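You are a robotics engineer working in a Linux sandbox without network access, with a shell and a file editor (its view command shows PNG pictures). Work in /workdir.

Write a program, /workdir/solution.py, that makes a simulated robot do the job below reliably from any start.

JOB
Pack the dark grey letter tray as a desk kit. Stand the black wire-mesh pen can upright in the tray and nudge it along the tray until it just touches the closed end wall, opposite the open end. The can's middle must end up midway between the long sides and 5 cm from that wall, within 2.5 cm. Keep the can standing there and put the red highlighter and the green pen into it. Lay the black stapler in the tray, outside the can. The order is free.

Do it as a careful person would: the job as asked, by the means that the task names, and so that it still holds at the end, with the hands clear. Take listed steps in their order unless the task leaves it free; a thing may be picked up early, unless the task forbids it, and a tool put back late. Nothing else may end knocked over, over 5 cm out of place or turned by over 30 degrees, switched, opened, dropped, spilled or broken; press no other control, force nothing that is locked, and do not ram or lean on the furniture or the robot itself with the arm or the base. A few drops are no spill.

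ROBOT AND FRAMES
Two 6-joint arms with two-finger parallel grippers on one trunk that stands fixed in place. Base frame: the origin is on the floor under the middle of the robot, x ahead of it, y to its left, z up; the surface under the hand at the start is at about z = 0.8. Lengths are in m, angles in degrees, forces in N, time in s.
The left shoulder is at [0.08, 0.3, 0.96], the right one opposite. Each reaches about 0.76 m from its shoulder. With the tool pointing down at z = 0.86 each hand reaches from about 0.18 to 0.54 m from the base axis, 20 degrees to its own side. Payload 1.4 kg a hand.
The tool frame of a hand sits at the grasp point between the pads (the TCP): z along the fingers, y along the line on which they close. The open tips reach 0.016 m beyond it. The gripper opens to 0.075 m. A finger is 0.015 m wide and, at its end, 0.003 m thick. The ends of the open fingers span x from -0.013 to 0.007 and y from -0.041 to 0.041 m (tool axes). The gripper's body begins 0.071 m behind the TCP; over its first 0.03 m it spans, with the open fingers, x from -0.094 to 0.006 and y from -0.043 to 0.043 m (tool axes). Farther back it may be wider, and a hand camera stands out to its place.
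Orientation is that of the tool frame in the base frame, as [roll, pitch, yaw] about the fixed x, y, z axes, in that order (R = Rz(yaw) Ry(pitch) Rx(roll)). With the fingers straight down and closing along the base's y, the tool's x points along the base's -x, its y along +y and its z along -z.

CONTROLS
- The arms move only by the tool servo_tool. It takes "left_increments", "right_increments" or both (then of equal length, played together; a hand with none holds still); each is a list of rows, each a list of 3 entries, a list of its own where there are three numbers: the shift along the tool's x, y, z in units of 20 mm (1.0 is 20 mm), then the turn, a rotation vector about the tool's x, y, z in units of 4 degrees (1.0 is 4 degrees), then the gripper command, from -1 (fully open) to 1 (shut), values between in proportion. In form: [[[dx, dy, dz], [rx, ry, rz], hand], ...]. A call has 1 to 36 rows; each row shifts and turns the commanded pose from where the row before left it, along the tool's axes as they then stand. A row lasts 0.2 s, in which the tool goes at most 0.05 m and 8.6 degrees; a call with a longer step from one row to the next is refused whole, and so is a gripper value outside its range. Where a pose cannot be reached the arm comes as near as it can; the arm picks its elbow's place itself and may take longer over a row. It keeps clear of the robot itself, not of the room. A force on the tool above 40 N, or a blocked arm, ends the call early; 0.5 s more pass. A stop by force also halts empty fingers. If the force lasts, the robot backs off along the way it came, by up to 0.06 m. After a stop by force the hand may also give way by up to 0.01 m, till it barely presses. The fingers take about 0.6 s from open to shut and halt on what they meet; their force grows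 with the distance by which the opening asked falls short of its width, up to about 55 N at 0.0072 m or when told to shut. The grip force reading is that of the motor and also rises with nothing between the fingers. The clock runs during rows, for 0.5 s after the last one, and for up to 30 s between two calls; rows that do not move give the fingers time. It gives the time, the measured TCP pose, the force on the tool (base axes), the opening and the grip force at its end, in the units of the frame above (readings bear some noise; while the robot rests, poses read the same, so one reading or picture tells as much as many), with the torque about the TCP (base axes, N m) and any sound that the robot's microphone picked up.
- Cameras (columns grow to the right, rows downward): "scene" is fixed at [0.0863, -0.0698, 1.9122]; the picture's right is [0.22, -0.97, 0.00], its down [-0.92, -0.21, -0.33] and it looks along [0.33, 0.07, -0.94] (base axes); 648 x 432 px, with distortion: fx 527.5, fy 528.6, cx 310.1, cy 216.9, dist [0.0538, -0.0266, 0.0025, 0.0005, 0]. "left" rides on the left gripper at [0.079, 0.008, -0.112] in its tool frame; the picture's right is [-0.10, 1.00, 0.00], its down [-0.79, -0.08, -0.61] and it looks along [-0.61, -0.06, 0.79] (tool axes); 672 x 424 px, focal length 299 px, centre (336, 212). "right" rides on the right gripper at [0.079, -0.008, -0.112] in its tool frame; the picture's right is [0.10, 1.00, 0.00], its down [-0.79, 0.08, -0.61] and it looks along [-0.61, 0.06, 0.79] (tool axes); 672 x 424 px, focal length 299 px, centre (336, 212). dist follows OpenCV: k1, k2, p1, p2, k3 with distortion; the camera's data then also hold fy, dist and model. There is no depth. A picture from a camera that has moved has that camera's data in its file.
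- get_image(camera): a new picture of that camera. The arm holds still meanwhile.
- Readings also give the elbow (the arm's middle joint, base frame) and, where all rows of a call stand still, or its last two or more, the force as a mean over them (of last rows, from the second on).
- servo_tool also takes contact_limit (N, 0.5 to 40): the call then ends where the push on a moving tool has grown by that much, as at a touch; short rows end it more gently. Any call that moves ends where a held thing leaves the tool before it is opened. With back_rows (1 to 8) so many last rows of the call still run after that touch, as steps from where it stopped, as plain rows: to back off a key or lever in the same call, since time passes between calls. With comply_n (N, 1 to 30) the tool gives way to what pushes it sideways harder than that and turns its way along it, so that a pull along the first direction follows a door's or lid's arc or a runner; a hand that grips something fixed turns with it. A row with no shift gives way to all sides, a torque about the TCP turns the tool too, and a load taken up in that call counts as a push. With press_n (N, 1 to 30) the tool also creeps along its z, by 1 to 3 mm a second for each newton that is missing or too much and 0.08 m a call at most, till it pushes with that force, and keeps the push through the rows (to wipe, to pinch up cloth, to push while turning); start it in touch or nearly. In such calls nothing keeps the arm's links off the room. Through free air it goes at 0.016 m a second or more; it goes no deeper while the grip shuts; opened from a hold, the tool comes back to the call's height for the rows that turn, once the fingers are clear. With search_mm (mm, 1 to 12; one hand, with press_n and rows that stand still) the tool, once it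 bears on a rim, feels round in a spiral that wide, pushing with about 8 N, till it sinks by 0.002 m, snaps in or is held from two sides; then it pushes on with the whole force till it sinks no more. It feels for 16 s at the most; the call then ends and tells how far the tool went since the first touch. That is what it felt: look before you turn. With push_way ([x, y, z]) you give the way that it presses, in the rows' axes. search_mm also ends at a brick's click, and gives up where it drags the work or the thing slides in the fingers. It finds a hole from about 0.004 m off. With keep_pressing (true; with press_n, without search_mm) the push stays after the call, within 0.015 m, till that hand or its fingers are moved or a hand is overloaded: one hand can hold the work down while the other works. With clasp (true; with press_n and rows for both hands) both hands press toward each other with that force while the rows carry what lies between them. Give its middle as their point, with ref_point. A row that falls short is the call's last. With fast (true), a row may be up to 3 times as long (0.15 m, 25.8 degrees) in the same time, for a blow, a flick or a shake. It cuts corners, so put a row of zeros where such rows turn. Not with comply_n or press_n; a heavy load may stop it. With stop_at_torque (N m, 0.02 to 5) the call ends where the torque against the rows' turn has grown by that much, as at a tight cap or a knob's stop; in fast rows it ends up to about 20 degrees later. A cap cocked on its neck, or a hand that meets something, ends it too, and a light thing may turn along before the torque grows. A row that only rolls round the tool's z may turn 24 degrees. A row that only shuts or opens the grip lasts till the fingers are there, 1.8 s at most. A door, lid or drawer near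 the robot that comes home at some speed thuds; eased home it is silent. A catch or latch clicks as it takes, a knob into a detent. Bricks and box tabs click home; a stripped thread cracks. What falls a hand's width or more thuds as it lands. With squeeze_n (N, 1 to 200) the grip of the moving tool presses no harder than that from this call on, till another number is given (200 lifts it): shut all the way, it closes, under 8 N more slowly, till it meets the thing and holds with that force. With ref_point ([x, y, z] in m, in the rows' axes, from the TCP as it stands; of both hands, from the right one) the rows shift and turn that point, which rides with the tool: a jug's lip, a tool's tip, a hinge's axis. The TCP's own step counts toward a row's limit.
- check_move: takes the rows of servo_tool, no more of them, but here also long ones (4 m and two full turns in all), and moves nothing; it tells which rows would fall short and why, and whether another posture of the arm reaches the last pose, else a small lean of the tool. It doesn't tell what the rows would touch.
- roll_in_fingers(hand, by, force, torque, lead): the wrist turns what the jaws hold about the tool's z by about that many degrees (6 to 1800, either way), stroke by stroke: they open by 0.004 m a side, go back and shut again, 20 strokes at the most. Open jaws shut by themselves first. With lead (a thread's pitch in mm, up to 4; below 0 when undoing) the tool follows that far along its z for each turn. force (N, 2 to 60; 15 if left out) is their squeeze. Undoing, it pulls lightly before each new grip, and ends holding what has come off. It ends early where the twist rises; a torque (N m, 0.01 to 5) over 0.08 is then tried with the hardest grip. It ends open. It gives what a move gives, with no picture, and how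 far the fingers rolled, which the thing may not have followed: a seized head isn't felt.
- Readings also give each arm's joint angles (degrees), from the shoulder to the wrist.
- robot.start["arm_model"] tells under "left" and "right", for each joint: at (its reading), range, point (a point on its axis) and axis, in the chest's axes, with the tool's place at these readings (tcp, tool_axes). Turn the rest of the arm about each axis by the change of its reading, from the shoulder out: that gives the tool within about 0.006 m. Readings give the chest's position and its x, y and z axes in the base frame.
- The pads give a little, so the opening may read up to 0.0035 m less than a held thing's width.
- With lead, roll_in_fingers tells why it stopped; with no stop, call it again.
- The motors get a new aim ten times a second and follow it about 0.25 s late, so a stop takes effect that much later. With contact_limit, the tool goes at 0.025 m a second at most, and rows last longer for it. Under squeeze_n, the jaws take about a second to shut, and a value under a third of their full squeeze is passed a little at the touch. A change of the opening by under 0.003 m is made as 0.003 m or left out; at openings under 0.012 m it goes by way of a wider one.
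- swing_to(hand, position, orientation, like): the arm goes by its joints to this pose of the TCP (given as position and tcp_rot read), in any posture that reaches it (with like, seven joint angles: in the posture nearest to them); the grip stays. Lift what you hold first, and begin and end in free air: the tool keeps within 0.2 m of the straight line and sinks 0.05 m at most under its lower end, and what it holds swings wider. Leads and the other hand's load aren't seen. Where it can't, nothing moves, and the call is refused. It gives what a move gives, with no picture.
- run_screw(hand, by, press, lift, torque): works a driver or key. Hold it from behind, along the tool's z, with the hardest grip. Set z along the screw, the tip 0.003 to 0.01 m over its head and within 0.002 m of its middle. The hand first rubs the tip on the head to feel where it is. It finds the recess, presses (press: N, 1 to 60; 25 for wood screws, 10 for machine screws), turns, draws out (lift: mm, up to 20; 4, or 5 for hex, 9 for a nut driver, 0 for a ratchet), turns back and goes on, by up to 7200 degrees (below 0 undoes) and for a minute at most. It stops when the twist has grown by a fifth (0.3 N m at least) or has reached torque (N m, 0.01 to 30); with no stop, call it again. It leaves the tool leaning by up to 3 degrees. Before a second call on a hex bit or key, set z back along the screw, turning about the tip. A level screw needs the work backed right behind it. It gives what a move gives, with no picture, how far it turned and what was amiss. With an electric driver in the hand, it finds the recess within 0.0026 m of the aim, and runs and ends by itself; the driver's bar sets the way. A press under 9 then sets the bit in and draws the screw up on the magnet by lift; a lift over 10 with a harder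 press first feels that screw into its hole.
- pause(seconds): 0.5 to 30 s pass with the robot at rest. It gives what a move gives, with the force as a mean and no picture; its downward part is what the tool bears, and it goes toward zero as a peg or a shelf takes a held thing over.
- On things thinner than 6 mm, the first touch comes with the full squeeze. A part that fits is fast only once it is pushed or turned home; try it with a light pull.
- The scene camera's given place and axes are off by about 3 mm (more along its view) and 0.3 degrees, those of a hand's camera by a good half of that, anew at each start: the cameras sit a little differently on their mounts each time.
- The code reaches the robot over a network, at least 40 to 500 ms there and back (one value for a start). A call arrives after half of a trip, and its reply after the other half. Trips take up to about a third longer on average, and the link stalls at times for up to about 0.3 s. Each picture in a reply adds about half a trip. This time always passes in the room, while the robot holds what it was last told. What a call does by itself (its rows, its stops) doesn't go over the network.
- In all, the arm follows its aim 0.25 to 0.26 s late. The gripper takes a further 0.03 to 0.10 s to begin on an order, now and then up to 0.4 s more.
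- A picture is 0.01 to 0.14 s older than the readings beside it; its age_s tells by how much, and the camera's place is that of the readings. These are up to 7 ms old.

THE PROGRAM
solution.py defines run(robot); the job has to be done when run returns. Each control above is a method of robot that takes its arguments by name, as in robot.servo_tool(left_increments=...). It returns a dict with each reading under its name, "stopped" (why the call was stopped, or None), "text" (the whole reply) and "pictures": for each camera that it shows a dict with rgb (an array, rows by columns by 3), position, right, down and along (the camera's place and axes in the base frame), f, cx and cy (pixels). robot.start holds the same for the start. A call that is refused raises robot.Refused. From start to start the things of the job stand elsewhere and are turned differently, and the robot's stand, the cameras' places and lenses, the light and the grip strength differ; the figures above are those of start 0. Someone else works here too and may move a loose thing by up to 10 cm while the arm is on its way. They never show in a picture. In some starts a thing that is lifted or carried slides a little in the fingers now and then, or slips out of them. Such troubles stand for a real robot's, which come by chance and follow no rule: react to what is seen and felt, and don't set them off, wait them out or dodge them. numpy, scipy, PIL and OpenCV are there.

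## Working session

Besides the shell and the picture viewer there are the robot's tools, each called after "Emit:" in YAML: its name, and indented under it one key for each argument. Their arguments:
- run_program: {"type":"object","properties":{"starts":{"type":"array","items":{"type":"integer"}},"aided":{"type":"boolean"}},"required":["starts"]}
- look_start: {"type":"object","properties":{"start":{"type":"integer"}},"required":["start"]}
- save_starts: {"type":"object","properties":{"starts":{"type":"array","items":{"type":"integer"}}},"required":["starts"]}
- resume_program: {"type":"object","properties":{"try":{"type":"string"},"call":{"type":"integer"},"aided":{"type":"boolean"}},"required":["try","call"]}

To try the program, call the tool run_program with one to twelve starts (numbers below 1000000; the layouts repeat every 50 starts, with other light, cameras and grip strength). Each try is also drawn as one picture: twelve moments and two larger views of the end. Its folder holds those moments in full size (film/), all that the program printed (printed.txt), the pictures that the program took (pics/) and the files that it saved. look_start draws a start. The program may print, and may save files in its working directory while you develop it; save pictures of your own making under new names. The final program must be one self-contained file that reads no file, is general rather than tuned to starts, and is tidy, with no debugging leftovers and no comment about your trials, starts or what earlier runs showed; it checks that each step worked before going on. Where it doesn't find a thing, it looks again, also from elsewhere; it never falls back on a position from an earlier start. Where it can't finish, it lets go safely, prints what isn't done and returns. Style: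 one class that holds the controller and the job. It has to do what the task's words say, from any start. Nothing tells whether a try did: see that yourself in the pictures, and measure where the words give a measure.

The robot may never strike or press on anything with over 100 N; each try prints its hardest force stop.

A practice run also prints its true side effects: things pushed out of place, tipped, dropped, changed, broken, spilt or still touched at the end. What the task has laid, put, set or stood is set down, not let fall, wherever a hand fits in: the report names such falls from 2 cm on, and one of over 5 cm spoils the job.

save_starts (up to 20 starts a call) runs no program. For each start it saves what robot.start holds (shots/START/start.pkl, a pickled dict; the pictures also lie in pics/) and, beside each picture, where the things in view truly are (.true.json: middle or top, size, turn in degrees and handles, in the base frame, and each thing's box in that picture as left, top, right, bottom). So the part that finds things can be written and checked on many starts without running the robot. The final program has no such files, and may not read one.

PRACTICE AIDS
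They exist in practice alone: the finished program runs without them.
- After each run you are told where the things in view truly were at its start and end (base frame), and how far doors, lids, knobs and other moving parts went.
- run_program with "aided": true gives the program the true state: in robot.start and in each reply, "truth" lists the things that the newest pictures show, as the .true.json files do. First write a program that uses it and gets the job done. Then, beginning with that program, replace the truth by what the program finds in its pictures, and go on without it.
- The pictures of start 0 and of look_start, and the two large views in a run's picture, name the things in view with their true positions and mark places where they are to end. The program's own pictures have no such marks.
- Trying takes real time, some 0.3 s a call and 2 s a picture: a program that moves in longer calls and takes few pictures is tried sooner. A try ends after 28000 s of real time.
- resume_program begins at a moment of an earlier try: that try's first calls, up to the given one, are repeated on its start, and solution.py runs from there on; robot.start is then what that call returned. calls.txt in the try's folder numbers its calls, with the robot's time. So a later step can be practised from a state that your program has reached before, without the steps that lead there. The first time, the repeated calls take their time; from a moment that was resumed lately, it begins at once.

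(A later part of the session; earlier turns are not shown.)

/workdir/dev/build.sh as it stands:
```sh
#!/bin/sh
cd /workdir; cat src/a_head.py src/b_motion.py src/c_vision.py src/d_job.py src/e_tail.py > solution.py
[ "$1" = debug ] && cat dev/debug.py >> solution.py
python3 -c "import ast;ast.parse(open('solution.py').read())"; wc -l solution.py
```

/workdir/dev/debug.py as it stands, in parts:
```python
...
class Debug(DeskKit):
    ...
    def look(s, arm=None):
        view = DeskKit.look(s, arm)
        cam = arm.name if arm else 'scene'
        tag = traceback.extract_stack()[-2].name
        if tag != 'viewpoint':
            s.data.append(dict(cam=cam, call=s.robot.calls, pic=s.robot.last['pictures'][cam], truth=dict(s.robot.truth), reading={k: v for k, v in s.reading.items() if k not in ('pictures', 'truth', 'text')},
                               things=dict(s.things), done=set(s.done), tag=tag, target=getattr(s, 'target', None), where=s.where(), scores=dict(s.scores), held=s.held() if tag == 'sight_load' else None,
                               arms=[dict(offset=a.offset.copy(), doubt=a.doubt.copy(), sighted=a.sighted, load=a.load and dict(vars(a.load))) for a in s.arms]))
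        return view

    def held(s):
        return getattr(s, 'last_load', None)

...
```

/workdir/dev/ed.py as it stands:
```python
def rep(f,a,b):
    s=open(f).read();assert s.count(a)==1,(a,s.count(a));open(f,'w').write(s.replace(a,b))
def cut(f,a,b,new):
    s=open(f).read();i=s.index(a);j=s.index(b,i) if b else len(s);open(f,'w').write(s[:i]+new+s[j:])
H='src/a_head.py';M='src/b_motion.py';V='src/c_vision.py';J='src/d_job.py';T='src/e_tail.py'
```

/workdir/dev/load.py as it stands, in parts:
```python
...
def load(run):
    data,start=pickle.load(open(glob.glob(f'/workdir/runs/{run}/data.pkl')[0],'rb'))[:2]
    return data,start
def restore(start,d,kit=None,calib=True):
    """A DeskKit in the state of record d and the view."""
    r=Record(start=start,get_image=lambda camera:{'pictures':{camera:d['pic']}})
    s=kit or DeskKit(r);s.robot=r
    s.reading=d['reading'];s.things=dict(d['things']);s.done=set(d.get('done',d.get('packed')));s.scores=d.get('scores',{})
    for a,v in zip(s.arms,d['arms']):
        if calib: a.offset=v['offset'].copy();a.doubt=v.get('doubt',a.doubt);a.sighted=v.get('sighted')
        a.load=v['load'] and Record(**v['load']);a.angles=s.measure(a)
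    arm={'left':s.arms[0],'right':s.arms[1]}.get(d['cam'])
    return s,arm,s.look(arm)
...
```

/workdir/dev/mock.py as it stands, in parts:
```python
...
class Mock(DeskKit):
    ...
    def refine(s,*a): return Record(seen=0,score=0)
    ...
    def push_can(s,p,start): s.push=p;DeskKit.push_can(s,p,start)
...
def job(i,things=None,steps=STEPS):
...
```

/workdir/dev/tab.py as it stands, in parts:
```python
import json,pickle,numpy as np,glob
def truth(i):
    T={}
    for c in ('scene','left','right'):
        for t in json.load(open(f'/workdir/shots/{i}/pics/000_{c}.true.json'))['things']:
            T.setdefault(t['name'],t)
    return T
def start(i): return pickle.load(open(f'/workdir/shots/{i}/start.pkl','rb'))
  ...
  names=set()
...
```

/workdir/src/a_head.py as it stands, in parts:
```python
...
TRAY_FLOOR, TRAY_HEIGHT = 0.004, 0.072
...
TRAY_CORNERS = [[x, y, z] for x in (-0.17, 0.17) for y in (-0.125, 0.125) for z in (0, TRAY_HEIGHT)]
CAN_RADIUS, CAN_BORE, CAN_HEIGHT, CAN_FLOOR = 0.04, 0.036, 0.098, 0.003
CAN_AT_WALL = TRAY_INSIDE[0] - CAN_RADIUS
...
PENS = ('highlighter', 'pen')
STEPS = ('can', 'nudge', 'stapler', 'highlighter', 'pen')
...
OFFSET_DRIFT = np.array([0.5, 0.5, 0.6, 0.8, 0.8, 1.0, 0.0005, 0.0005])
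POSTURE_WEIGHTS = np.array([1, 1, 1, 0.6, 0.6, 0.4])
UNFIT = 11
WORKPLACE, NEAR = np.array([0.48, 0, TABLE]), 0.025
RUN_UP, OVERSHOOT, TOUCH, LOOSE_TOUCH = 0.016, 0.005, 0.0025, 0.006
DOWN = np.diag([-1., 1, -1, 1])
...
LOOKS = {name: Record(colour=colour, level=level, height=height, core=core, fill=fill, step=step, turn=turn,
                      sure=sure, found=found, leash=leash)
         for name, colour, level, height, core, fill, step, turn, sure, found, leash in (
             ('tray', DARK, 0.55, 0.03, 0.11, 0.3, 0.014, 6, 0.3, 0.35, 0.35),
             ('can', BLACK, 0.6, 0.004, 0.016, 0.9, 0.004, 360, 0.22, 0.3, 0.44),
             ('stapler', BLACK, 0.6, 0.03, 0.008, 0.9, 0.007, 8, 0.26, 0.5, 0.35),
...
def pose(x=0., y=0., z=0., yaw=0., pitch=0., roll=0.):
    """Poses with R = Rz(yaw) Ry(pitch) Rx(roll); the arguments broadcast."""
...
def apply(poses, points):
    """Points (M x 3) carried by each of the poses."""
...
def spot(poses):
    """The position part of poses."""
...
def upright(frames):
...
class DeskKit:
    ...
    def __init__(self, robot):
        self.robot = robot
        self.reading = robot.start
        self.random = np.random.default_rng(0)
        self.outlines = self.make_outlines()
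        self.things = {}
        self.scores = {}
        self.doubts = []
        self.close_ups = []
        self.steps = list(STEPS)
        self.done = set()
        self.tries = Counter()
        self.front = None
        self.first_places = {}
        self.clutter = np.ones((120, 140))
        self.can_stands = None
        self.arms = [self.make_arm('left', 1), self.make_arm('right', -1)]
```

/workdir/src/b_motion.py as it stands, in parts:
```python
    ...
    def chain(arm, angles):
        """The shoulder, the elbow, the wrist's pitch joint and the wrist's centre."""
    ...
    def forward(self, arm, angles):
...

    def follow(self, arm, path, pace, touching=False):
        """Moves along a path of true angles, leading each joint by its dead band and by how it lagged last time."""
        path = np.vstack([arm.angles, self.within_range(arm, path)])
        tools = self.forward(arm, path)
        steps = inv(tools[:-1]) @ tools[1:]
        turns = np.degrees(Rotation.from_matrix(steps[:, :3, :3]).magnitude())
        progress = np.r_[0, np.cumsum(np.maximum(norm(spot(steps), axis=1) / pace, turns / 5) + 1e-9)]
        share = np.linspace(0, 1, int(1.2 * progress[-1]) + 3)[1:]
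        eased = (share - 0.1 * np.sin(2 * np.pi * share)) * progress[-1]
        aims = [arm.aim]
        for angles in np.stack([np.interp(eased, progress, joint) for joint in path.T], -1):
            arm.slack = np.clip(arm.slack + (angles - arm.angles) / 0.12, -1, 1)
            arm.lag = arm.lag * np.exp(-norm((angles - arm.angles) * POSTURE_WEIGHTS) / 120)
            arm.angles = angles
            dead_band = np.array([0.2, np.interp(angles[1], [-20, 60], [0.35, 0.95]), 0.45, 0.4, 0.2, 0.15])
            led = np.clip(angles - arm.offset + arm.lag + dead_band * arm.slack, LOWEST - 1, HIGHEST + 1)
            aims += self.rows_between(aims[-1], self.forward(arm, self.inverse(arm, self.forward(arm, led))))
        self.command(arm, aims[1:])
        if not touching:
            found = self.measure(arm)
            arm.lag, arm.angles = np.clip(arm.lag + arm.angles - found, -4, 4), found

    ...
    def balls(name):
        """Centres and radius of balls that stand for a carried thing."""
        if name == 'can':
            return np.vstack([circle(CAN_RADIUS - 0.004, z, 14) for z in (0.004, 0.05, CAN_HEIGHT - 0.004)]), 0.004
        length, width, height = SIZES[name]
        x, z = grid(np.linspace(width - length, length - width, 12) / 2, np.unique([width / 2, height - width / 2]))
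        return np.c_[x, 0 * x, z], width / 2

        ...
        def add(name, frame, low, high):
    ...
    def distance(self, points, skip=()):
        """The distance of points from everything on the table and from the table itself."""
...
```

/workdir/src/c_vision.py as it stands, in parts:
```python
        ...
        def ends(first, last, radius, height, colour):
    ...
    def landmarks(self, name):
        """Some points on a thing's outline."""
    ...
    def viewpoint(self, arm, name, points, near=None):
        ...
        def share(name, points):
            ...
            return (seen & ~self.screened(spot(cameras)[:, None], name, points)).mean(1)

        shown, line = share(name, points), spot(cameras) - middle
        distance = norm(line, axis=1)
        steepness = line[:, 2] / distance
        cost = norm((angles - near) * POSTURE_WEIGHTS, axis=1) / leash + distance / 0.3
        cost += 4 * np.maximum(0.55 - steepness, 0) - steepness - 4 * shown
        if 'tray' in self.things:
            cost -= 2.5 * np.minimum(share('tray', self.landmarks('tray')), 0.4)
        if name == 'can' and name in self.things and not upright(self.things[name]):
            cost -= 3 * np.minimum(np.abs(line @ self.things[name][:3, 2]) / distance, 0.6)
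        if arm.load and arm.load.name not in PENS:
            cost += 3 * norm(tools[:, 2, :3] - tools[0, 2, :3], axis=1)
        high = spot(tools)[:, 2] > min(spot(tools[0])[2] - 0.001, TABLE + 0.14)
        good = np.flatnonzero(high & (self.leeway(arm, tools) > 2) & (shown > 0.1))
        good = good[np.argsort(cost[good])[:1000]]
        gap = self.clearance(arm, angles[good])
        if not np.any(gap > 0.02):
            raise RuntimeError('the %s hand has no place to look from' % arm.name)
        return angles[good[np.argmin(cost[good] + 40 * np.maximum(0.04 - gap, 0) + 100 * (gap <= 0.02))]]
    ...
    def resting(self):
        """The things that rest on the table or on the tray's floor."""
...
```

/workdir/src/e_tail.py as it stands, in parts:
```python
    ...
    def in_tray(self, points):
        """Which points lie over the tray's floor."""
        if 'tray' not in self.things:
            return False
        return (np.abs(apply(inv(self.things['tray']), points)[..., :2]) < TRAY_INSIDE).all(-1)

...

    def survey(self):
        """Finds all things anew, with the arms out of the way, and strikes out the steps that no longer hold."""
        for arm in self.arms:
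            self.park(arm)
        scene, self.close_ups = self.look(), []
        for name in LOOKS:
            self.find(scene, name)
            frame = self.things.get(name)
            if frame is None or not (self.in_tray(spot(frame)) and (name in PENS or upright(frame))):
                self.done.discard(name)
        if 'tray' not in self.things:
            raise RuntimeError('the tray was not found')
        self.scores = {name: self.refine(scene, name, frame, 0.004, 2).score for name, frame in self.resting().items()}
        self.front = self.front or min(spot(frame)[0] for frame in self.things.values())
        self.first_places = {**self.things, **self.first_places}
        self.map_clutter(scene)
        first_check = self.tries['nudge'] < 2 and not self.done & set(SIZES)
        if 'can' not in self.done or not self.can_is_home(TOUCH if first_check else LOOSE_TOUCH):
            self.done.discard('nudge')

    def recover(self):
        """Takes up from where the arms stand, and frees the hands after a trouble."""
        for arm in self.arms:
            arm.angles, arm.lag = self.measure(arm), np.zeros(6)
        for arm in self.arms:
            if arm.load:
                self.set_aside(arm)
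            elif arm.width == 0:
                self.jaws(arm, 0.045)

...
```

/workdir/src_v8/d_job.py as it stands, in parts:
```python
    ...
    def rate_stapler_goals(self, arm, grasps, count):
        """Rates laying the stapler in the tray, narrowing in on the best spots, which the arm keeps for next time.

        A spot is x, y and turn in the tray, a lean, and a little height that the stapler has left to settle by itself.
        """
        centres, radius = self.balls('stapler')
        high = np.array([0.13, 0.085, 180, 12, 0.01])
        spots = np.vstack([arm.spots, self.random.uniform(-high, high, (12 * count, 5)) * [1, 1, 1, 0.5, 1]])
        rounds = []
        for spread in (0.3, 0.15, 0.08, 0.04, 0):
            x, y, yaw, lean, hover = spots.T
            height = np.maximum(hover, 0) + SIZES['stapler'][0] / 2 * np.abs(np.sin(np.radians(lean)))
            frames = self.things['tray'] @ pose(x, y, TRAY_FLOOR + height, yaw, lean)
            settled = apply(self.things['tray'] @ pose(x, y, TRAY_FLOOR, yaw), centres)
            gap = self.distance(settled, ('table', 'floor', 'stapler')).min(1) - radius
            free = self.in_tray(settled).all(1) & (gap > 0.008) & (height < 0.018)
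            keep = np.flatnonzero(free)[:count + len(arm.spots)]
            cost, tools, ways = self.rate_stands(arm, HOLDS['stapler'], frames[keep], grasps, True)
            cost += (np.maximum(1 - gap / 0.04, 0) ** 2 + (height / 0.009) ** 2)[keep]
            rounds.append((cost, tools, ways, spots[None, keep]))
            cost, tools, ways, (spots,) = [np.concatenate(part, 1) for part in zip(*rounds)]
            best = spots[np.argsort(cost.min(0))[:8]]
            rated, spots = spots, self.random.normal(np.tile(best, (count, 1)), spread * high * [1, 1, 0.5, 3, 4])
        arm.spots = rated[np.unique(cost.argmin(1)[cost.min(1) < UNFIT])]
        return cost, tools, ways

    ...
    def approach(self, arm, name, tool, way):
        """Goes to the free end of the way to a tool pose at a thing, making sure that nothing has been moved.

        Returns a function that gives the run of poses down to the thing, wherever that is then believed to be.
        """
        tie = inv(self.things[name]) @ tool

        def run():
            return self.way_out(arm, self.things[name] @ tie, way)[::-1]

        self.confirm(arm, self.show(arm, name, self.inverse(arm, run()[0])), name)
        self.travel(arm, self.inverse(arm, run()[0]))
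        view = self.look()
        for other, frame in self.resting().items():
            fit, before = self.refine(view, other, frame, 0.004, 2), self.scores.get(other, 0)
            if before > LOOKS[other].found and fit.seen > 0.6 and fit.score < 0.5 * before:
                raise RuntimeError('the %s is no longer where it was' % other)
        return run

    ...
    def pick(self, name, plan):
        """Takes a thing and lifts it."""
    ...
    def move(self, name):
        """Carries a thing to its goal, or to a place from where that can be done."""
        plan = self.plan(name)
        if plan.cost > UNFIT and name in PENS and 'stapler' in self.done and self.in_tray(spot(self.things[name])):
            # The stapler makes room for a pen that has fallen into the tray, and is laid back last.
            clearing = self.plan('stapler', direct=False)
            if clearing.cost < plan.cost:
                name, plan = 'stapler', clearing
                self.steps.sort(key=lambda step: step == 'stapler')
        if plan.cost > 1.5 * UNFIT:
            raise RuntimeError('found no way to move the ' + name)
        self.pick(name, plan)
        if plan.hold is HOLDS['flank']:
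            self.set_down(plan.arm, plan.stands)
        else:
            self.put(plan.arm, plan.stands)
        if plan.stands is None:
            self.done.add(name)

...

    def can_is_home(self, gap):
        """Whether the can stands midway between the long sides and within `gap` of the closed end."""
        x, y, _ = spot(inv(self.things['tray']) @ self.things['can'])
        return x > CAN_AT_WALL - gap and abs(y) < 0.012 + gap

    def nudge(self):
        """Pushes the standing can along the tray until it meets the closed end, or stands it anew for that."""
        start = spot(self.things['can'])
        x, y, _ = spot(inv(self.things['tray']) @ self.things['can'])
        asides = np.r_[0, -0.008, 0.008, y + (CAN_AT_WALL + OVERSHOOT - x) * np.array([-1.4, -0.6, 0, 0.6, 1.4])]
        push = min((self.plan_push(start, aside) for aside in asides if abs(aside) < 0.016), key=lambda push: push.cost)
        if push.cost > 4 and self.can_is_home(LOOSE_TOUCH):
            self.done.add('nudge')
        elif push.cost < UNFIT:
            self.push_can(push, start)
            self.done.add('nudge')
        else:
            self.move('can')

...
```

View /workdir/v/a.png

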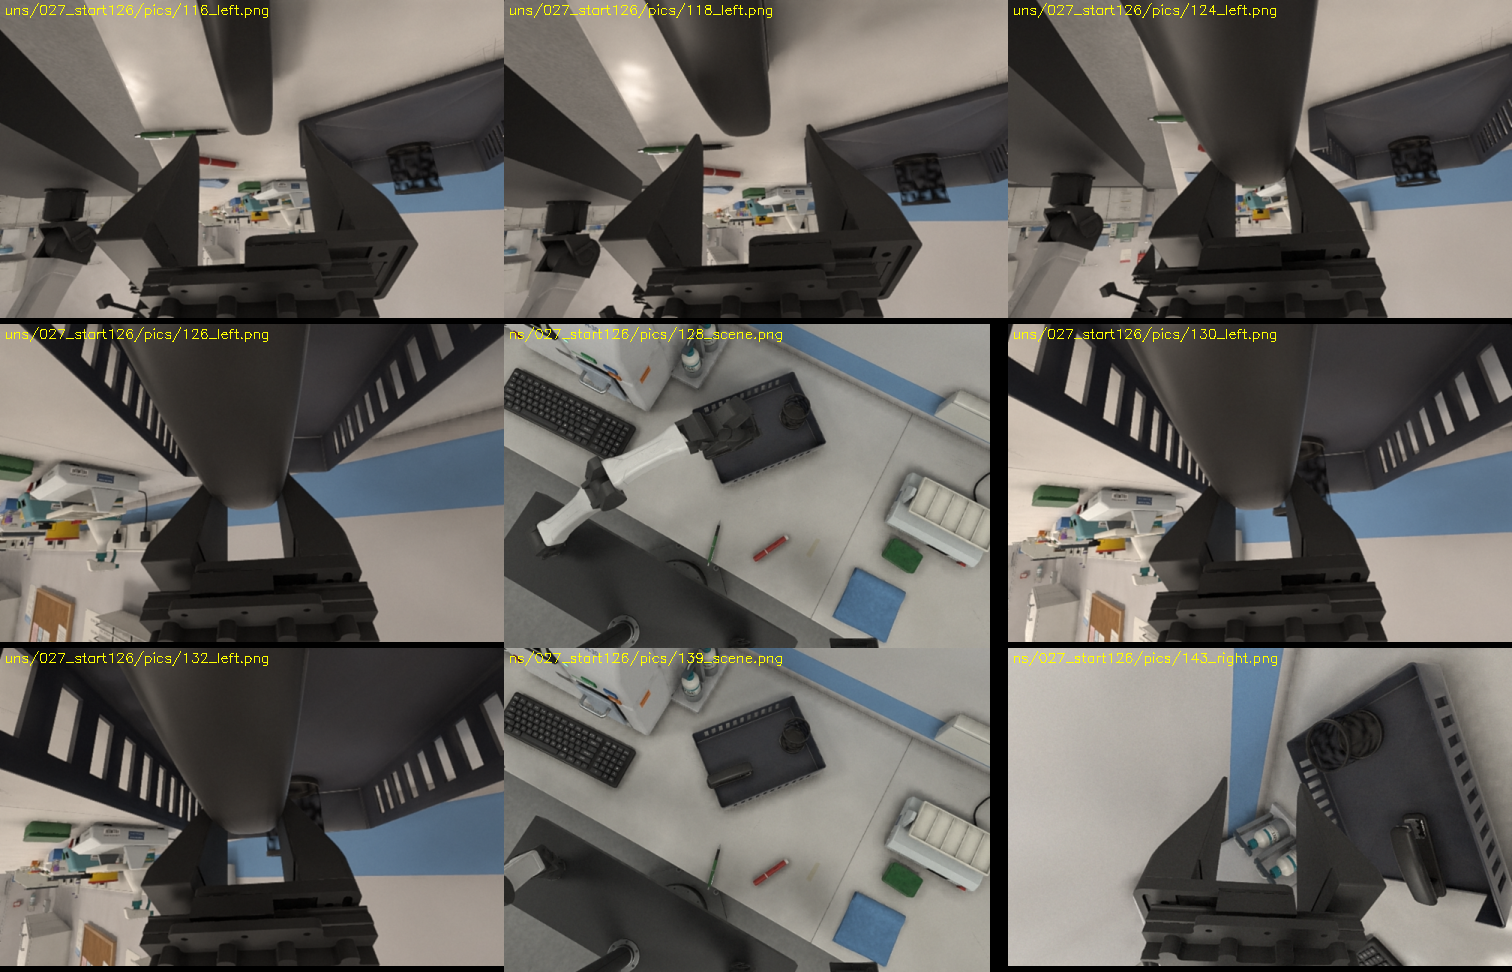

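```bash
cd /workdir && python3 - <<'E'
import sys;sys.path.insert(0,'dev')
from ed import *
# sag
rep(H,"POSTURE_WEIGHTS =","SAG = np.array([1.4, 2.5, 9])\nWEIGHTS = {'can': 0.55, 'stapler': 1, 'highlighter': 0.1, 'pen': 0.05}\nPOSTURE_WEIGHTS =")
rep(M,'''    def follow(self, arm, path, pace, touching=False):
        """Moves along a path of true angles, leading each joint by its dead band and by how it lagged last time."""
''','''    def sag(self, arm, angles):
        """How far the load bends the joints, each by its lever."""
        joints = np.vstack([self.chain(arm, angles)[:3], spot(self.forward(arm, angles))])
        reach = norm((joints - arm.root)[:, :2], axis=1)
        return np.r_[0, SAG * (reach[3] - reach[:3]), 0, 0] * (WEIGHTS[arm.load.name] if arm.load else 0)

    def follow(self, arm, path, pace, touching=False):
        """Moves along a path of true angles, leading each joint by its dead band, its sag and how it lagged before."""
''')
rep(M,"""            arm.lag = arm.lag * np.exp(-norm((angles - arm.angles) * POSTURE_WEIGHTS) / 120)
""","""            kept = np.exp(-norm((angles - arm.angles) * POSTURE_WEIGHTS) / 120)
            arm.lag = kept * (arm.lag + self.sag(arm, arm.angles)) - self.sag(arm, angles)
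""")
# end wall view
rep(V,"""            cost -= 2.5 * np.minimum(share('tray', self.landmarks('tray')), 0.4)
""","""            cost -= 2.5 * np.minimum(share('tray', self.landmarks('tray')), 0.4)
            if name == 'can' and name in self.done:
                cost -= 1.2 * share('tray', apply(self.things['tray'], CLOSED_END))
""")
rep(H,"CAN_RADIUS, CAN_BORE","CLOSED_END = [[0.17, y, 0] for y in (-0.07, 0, 0.07)]\nCAN_RADIUS, CAN_BORE")
# stapler room
rep(J,'''        A spot is x, y and turn in the tray, a lean, and a little height that the stapler has left to settle by itself.
        """''','''        A spot is x, y and turn in the tray, a lean, and a little height that the stapler has left to settle by itself.
        Room at its ends counts most, as the hand camera sees least how far along it is held.
        """''')
rep(J,"""            settled = apply(self.things['tray'] @ pose(x, y, TRAY_FLOOR, yaw), centres)
            gap = self.distance(settled, ('table', 'floor', 'stapler')).min(1) - radius
            free = self.in_tray(settled).all(1) & (gap > 0.008) & (height < 0.018)
""","""            settled = self.things['tray'] @ pose(x, y, TRAY_FLOOR, yaw)
            gap, room = [self.distance(apply(settled, points), ('table', 'floor', 'stapler')).min(1) - radius
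                         for points in (centres, centres * [1.25, 1, 1])]
            free = self.in_tray(apply(settled, centres)).all(1) & (gap > 0.008) & (height < 0.018)
""")
rep(J,"cost += (np.maximum(1 - gap / 0.04, 0) ** 2 + (height / 0.009) ** 2)[keep]","cost += (1.5 * np.maximum(1 - room / 0.035, 0) ** 2 + (height / 0.009) ** 2)[keep]")
# nudge tolerance and survey
rep(H,"RUN_UP, OVERSHOOT, TOUCH, LOOSE_TOUCH = 0.016, 0.005, 0.0025, 0.006","RUN_UP, OVERSHOOT, TOUCH = 0.016, 0.005, 0.003")
rep(H,"        self.scores = {}\n","        self.fits = {}\n")
rep(H,"        self.can_stands = None\n","        self.can_stands = None\n        self.unseen_gap = 0\n")
rep(J,"""            fit, before = self.refine(view, other, frame, 0.004, 2), self.scores.get(other, 0)
            if before > LOOKS[other].found and fit.seen > 0.6 and fit.score < 0.5 * before:
""","""            fit, before = self.refine(view, other, frame, 0.004, 2), self.fits.get(other)
            if before and before.score > LOOKS[other].found and fit.seen > 0.6 and fit.score < 0.5 * before.score:
""")
rep(J,"if push.cost > 4 and self.can_is_home(LOOSE_TOUCH):","if push.cost > 4 and self.can_is_home(2 * TOUCH):")
rep(J,"""            self.push_can(push, start)
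            self.done.add('nudge')
""","""            self.push_can(push, start)
            self.done.add('nudge')
            self.unseen_gap = min(self.unseen_gap + TOUCH, 5 * TOUCH)
""")
rep(T,'''    def survey(self):
''','''    def packed(self, name):
        """Whether a thing is in the tray as the job wants it: the can upright and the stapler with both its ends."""
        if name not in self.things:
            return False
        frame, end = self.things[name], 0.067 * (name == 'stapler')
        return np.all(self.in_tray(apply(frame, [[-end, 0, 0], [end, 0, 0]]))) and (name in PENS or upright(frame))

    def check_nudge(self, given):
        """Strikes out the nudge unless the can is at the closed end. `given` is how far the tray has just moved along.

        A small gap may be an error of the view, the more likely after each push and most if the tray gave way to one.
        """
        if 'can' not in self.done:
            self.unseen_gap = 0
        elif 'nudge' in self.done and 0.002 < given < 0.03:
            self.unseen_gap = 5 * TOUCH
        if 'can' not in self.done or not self.can_is_home(self.unseen_gap):
            self.done.discard('nudge')
        elif 'nudge' in self.done:
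            self.unseen_gap = max(self.unseen_gap, 3 * TOUCH)

    def survey(self):
''')
cut(T,"            frame = self.things.get(name)\n","        if 'tray' not in self.things:\n            raise","""            if not self.packed(name):
                self.done.discard(name)
""")
rep(T,"""        self.scores = {name: self.refine(scene, name, frame, 0.004, 2).score for name, frame in self.resting().items()}
""","""        fits = {name: self.refine(scene, name, frame, 0.004, 2) for name, frame in self.resting().items()}
        self.check_nudge(spot(inv(self.fits.get('tray', fits['tray']).frame) @ fits['tray'].frame)[0])
        self.fits = fits
""")
cut(T,"        first_check =","\n    def recover","")
E
sed -i 's/scores=dict(s.scores), //' dev/debug.py; sed -i "s/;s.scores=d.get('scores',{})//" dev/load.py; grep -n "scores\|LOOSE" src/*.py dev/mock.py dev/debug.py; sed -n 55,110p src/e_tail.py; cat dev/mock.py
```

```text
src/a_head.py:62:# steps of a search in place and turn, the scores from which a fit counts where it was expected and elsewhere, and
            self.park(arm)
        frames = [fit.frame for view in views for fit in self.search(view, 'tray')[:2]]
        best = max(frames, key=lambda frame: sum(self.refine(view, 'tray', frame, 0.008, 2).whole for view in views))
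        if norm(apply(best, [[0.1, 0, 0]]) - apply(self.things['tray'], [[0.1, 0, 0]])) > 0.02:
            self.things['tray'] = self.refine(views[0], 'tray', best, 0.008, 2).frame
            for arm in self.arms:
                arm.doubt = arm.doubt + np.diag(OFFSET_SPREAD ** 2) / 2

    def packed(self, name):
        """Whether a thing is in the tray as the job wants it: the can upright and the stapler with both its ends."""
        if name not in self.things:
            return False
        frame, end = self.things[name], 0.067 * (name == 'stapler')
        return np.all(self.in_tray(apply(frame, [[-end, 0, 0], [end, 0, 0]]))) and (name in PENS or upright(frame))

    def check_nudge(self, given):
        """Strikes out the nudge unless the can is at the closed end. `given` is how far the tray has just moved along.

        A small gap may be an error of the view, the more likely after each push and most if the tray gave way to one.
        """
        if 'can' not in self.done:
            self.unseen_gap = 0
        elif 'nudge' in self.done and 0.002 < given < 0.03:
            self.unseen_gap = 5 * TOUCH
        if 'can' not in self.done or not self.can_is_home(self.unseen_gap):
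            self.done.discard('nudge')
        elif 'nudge' in self.done:
            self.unseen_gap = max(self.unseen_gap, 3 * TOUCH)

    def survey(self):
        """Finds all things anew, with the arms out of the way, and strikes out the steps that no longer hold."""
        for arm in self.arms:
            self.park(arm)
        scene, self.close_ups = self.look(), []
        for name in LOOKS:
            self.find(scene, name)
            if not self.packed(name):
                self.done.discard(name)
        if 'tray' not in self.things:
            raise RuntimeError('the tray was not found')
        fits = {name: self.refine(scene, name, frame, 0.004, 2) for name, frame in self.resting().items()}
        self.check_nudge(spot(inv(self.fits.get('tray', fits['tray']).frame) @ fits['tray'].frame)[0])
        self.fits = fits
        self.front = self.front or min(spot(frame)[0] for frame in self.things.values())
        self.first_places = {**self.things, **self.first_places}
        self.map_clutter(scene)

    def recover(self):
        """Takes up from where the arms stand, and frees the hands after a trouble."""
        for arm in self.arms:
            arm.angles, arm.lag = self.measure(arm), np.zeros(6)
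        for arm in self.arms:
            if arm.load:
                self.set_aside(arm)
            elif arm.width == 0:
                self.jaws(arm, 0.045)
import sys,time,pickle;sys.path.insert(0,'/workdir/dev')
from load import *
from tab import truth,start
class Mock(DeskKit):
    pivot=0;flank=False
    def command(s,arm,rows,**k): s.rows+=len(rows);arm.aim=rows[-1]
    def measure(s,arm): return arm.angles.copy() if hasattr(arm,'angles') else DeskKit.measure(s,arm)
    def jaws(s,arm,w,**k): arm.width=w;return (0.07 if s.flank else 0.006) if s.cur=='can' else SIZES[s.cur][1]
    def sight(s,arm,target,**k): return Record(fits={})
    def refine(s,*a): return Record(seen=0,score=0)
    def look(s,arm=None):
        v=DeskKit.look(s,arm)
        if arm: v.mount=s.mounts[arm.name];v.hidden=s.masks[arm.name].copy()
        return v
    def sight_load(s,arm):
        if s.fresh and s.pivot and arm.load.name!='stapler': arm.load.grasp=arm.load.grasp@pose(pitch=s.pivot)
        s.fresh=False;return 0
    def choose_place(s,arm,stands,*a):
        t,w=DeskKit.choose_place(s,arm,stands,*a);f=t@inv(arm.load.grasp)
        s.o+=f' L{np.degrees(np.arccos(min(f[2,2],1))):.0f}' if arm.load.name not in PENS else ''
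        s.o+=f' g{s.clearance(arm,s.inverse(arm,t)[None],arm.load.hold.release,touch=("table","floor","pens"))[0]*1e3:.0f} r{s.leeway(arm,t):.0f}' if stands is None else ''
        return t,w
    def push_can(s,p,start): s.push=p;DeskKit.push_can(s,p,start)
def kit(i,things=None):
    st=start(i%40);s=Mock(Record(start=st,get_image=lambda camera:st));s.rows=0;s.things=things or true_things(truth(i));s.o=f'{i:2d} '
    vs={a.name:DeskKit.look(s,a) for a in s.arms};s.mounts={k:v.mount for k,v in vs.items()};s.masks={k:v.hidden for k,v in vs.items()}
    s.front=min(spot(s.things[n])[0] for n in SIZES);s.first_places=dict(s.things);s.map_clutter(s.look())
    for a in s.arms: s.park(a)
    return s
def move(s,n):
    s.cur=n;s.o+='|'+n[:3]
    for k in range(4):
        p=s.plan(n)
        if p.cost>1.5*UNFIT: raise RuntimeError('no way')
        s.o+=f' {p.arm.name[0]}{p.cost:.1f}';s.fresh=True;s.flank=p.hold is HOLDS['flank'];s.o+='F'*s.flank;s.pick(n,p);g=p.arm.load.grasp
        s.o+=f'({np.degrees(np.arccos(-g[2,2])):.0f}'+(f',{(g@[0,0,FINGERTIP,1])[0]*g[1,1]*1e3:.0f})' if n=='stapler' else ')');(s.set_down if s.flank else s.put)(p.arm,p.stands)
        s.park(p.arm)
        if p.stands is None: s.done.add(n);break
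    else: s.o+=' LOOP'
def job(i,things=None,steps=STEPS):
    s=kit(i,things);t0=time.time()
    for n in steps:
        try:
            if n=='nudge':
                s.cur='can';s.nudge();p=s.push;s.o+=f'|nudge {p.arm.name[0]}{p.cost:.1f}'
                for a in s.arms: s.park(a)
            else: move(s,n)
        except RuntimeError as e:
            s.o+=' FAIL '+str(e)
            for a in s.arms: a.load=None;a.angles=a.rest.copy()
    print(s.o,f't{time.time()-t0:.0f}',flush=True)
    return s
if __name__=='__main__':
    import os;Mock.pivot=float(os.environ.get('PIVOT',0))
    for i in map(int,sys.argv[1:]): job(i)
```

```bash
cd /workdir && export OMP_NUM_THREADS=1 OPENBLAS_NUM_THREADS=1 && python3 - <<'E'
import sys;sys.path.insert(0,'dev')
from ed import *
rep(J,"""            self.done.add('nudge')
            self.unseen_gap = min(self.unseen_gap + TOUCH, 5 * TOUCH)
""","""            self.done.add('nudge')
""")
rep(J,"""        if push.cost > 4 and self.can_is_home(2 * TOUCH):
""","""        self.unseen_gap = min(self.unseen_gap + TOUCH, 5 * TOUCH)
        if push.cost > 4 and self.can_is_home():
""")
rep(J,'''    def can_is_home(self, gap):
        """Whether the can stands midway between the long sides and within `gap` of the closed end."""
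''','''    def can_is_home(self):
        """Whether the can stands midway between the long sides and at the closed end, as far as the view tells."""
''')
rep(J,"return x > CAN_AT_WALL - gap and abs(y) < 0.012 + gap","return x > CAN_AT_WALL - self.unseen_gap and abs(y) < 0.014 + self.unseen_gap / 3")
rep(J,"""        self.pick(name, plan)
""","""        if name == 'can':
            self.unseen_gap = 0
        self.pick(name, plan)
""")
cut(T,"        if 'can' not in self.done:\n            self.unseen_gap = 0","\n    def survey","""        if 'nudge' in self.done and 0.002 < given < 0.03:
            self.unseen_gap = 5 * TOUCH
        if 'can' not in self.done or not self.can_is_home():
            self.done.discard('nudge')
        elif 'nudge' in self.done:
            self.unseen_gap = max(self.unseen_gap, 3 * TOUCH)
""")
E
cd dev; cat > m2.py <<'E'
from mock import *
for i in map(int,sys.argv[1:]): job(i,steps=STEPS[:3])
E
(timeout 560 python3 m2.py $(seq 0 19) > ../v/m1.txt 2>&1 & timeout 560 python3 m2.py $(seq 20 39) > ../v/m2.txt 2>&1; wait); cat ../v/m1.txt ../v/m2.txt
```

```text
 0 |can r1.5(28) L0 l0.0(28) L0 g42 r41|nudge l0.6|sta l0.4(20,0) L0 g38 r18 t20
 1 |can r0.7(48) L0 g22 r15|nudge l1.5|sta l1.6(49,-0) L0 g21 r10 t13
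 2 |can r2.4(48) L0 l0.4(44) L0 g30 r16|nudge l2.2|sta l2.7(53,15) L3 g17 r6 t15
 3 |can l1.6(60) L0 g44 r35|nudge l1.1|sta l0.3(30,0) L0 g26 r43 t11
 4 |can r2.2(36) L0 l0.5(48) L0 g33 r15|nudge l2.3|sta l5.4(57,-0) L6 g8 r6 t19
 5 |can r1.1(52) L4 g25 r13|nudge l1.0|sta l1.6(38,-12) L1 g23 r14 t11
 6 |can r4.0(72) L0 g21 r35|nudge r2.8|sta r7.9(53,-12) L8 g7 r3 t13
 7 |can l1.7(60) L0 g44 r27|nudge l0.9|sta l0.9(30,0) L1 g22 r11 t10
 8 |can r2.8(56) L8 g46 r5|nudge l0.8|sta l0.5(10,15) L1 g29 r17 t14
 9 |can r3.4(36) L0 l2.2(60) L4 g18 r13|nudge l2.9|sta l6.9(53,-26) L5 g7 r4 t16
10 |can r0.7(48) L0 g22 r7|nudge l0.5|sta l0.6(20,0) L1 g25 r11 t15
11 |can r2.4(36) L0 l0.7(52) L0 g45 r14|nudge l1.1|sta l0.5(20,-0) L2 g28 r12 t17
12 |can r2.2(56) L4 g21 r5|nudge r1.6|sta l0.6(38,-0) L1 g32 r31 t14
13 |can l0.5(48) L0 g27 r44|nudge l1.6|sta l2.4(49,15) L5 g19 r7 t12
14 |can l0.2(36) L0 g42 r47|nudge l0.6|sta l0.6(20,0) L1 g27 r11 t11
15 |can r2.2(60) L4 g30 r10|nudge l1.1|sta r2.8(53,-12) L3 g19 r10 t12
16 |can r0.4(44) L0 g25 r16|nudge l0.8|sta l0.2(20,0) L0 g43 r39 t16
17 |can r0.6(44) L0 g25 r15|nudge l1.2|sta l2.4(38,-26) L1 g23 r19 t15
18 |can r3.2(52) L0 l0.7(52) L0 g45 r14|nudge l1.0|sta l1.2(38,-12) L0 g24 r62 t17
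19 |can r0.4(44) L0 g27 r15|nudge l0.5|sta l0.4(10,0) L0 g29 r23 t17
20 |can l0.3(40) L0 g35 r70|nudge l0.6|sta l2.0(10,15) L0 g24 r18 t13
21 |can r1.4(56) L4 g39 r11|nudge l0.8|sta l2.7(44,0) L3 g20 r8 t12
22 |can r3.3(56) L0 l0.7(48) L0 g20 r15|nudge l0.9|sta l1.2(38,-12) L1 g23 r42 t17
23 |can l0.6(48) L0 g28 r60|nudge l0.6|sta l0.4(20,-0) L1 g31 r34 t14
24 |can r0.1(36) L0 g42 r42|nudge r0.6|sta l0.3(20,-0) L0 g24 r21 t18
25 |can l0.4(44) L0 g28 r46|nudge l0.7|sta l5.3(20,-12) L5 g24 r9 t12
26 |can r0.9(44) L4 g21 r8|nudge r1.1|sta l0.8(44,-0) L1 g37 r33 t14
27 |can l0.7(48) L0 g20 r72|nudge l0.5|sta l0.8(20,-0) L1 g23 r11 t10
28 |can r0.0(24) L0 g40 r42|nudge r0.4|sta r0.2(20,0) L0 g25 r37 t17
29 |can r0.6(44) L0 g41 r11|nudge l0.8|sta l1.2(44,-0) L0 g20 r28 t14
30 |can r0.6(48) L0 g25 r13|nudge l1.0|sta l1.4(44,-0) L1 g22 r17 t13
31 |can r0.4(44) L0 g24 r10|nudge l0.7|sta l1.4(30,-0) L0 g21 r12 t13
32 |can l2.5(64) L0 g23 r60|nudge l1.9|sta l4.9(0,0) L0 l3.4(53,15) L4 g17 r8 t15
33 |can l1.2(52) L4 g20 r68|nudge l0.6|sta l0.7(20,-0) L2 g34 r8 t10
34 |can r0.3(40) L0 g37 r17|nudge l0.7|sta l0.4(20,-0) L0 g27 r15 t16
35 |can l1.2(56) L0 g29 r59|nudge l0.8|sta l0.4(20,0) L0 g26 r14 t12
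36 |can r2.4(44) L0 l0.6(48) L0 g45 r10|nudge l1.0|sta l0.8(20,15) L1 g38 r11 t17
37 |can l0.0(24) L0 g42 r38|nudge l0.5|sta l0.2(20,0) L0 g37 r36 t12
38 |can l0.7(52) L0 g35 r54|nudge l0.7|sta l1.0(20,-12) L1 g36 r36 t11
39 |can l0.1(32) L0 g44 r12|nudge l0.6|sta l0.9(20,0) L3 g25 r10 t10
```

```bash
cd /workdir && dev/build.sh debug && awk 'length>120' src/*.py | wc -l
```

```text
1813 solution.py
0
```

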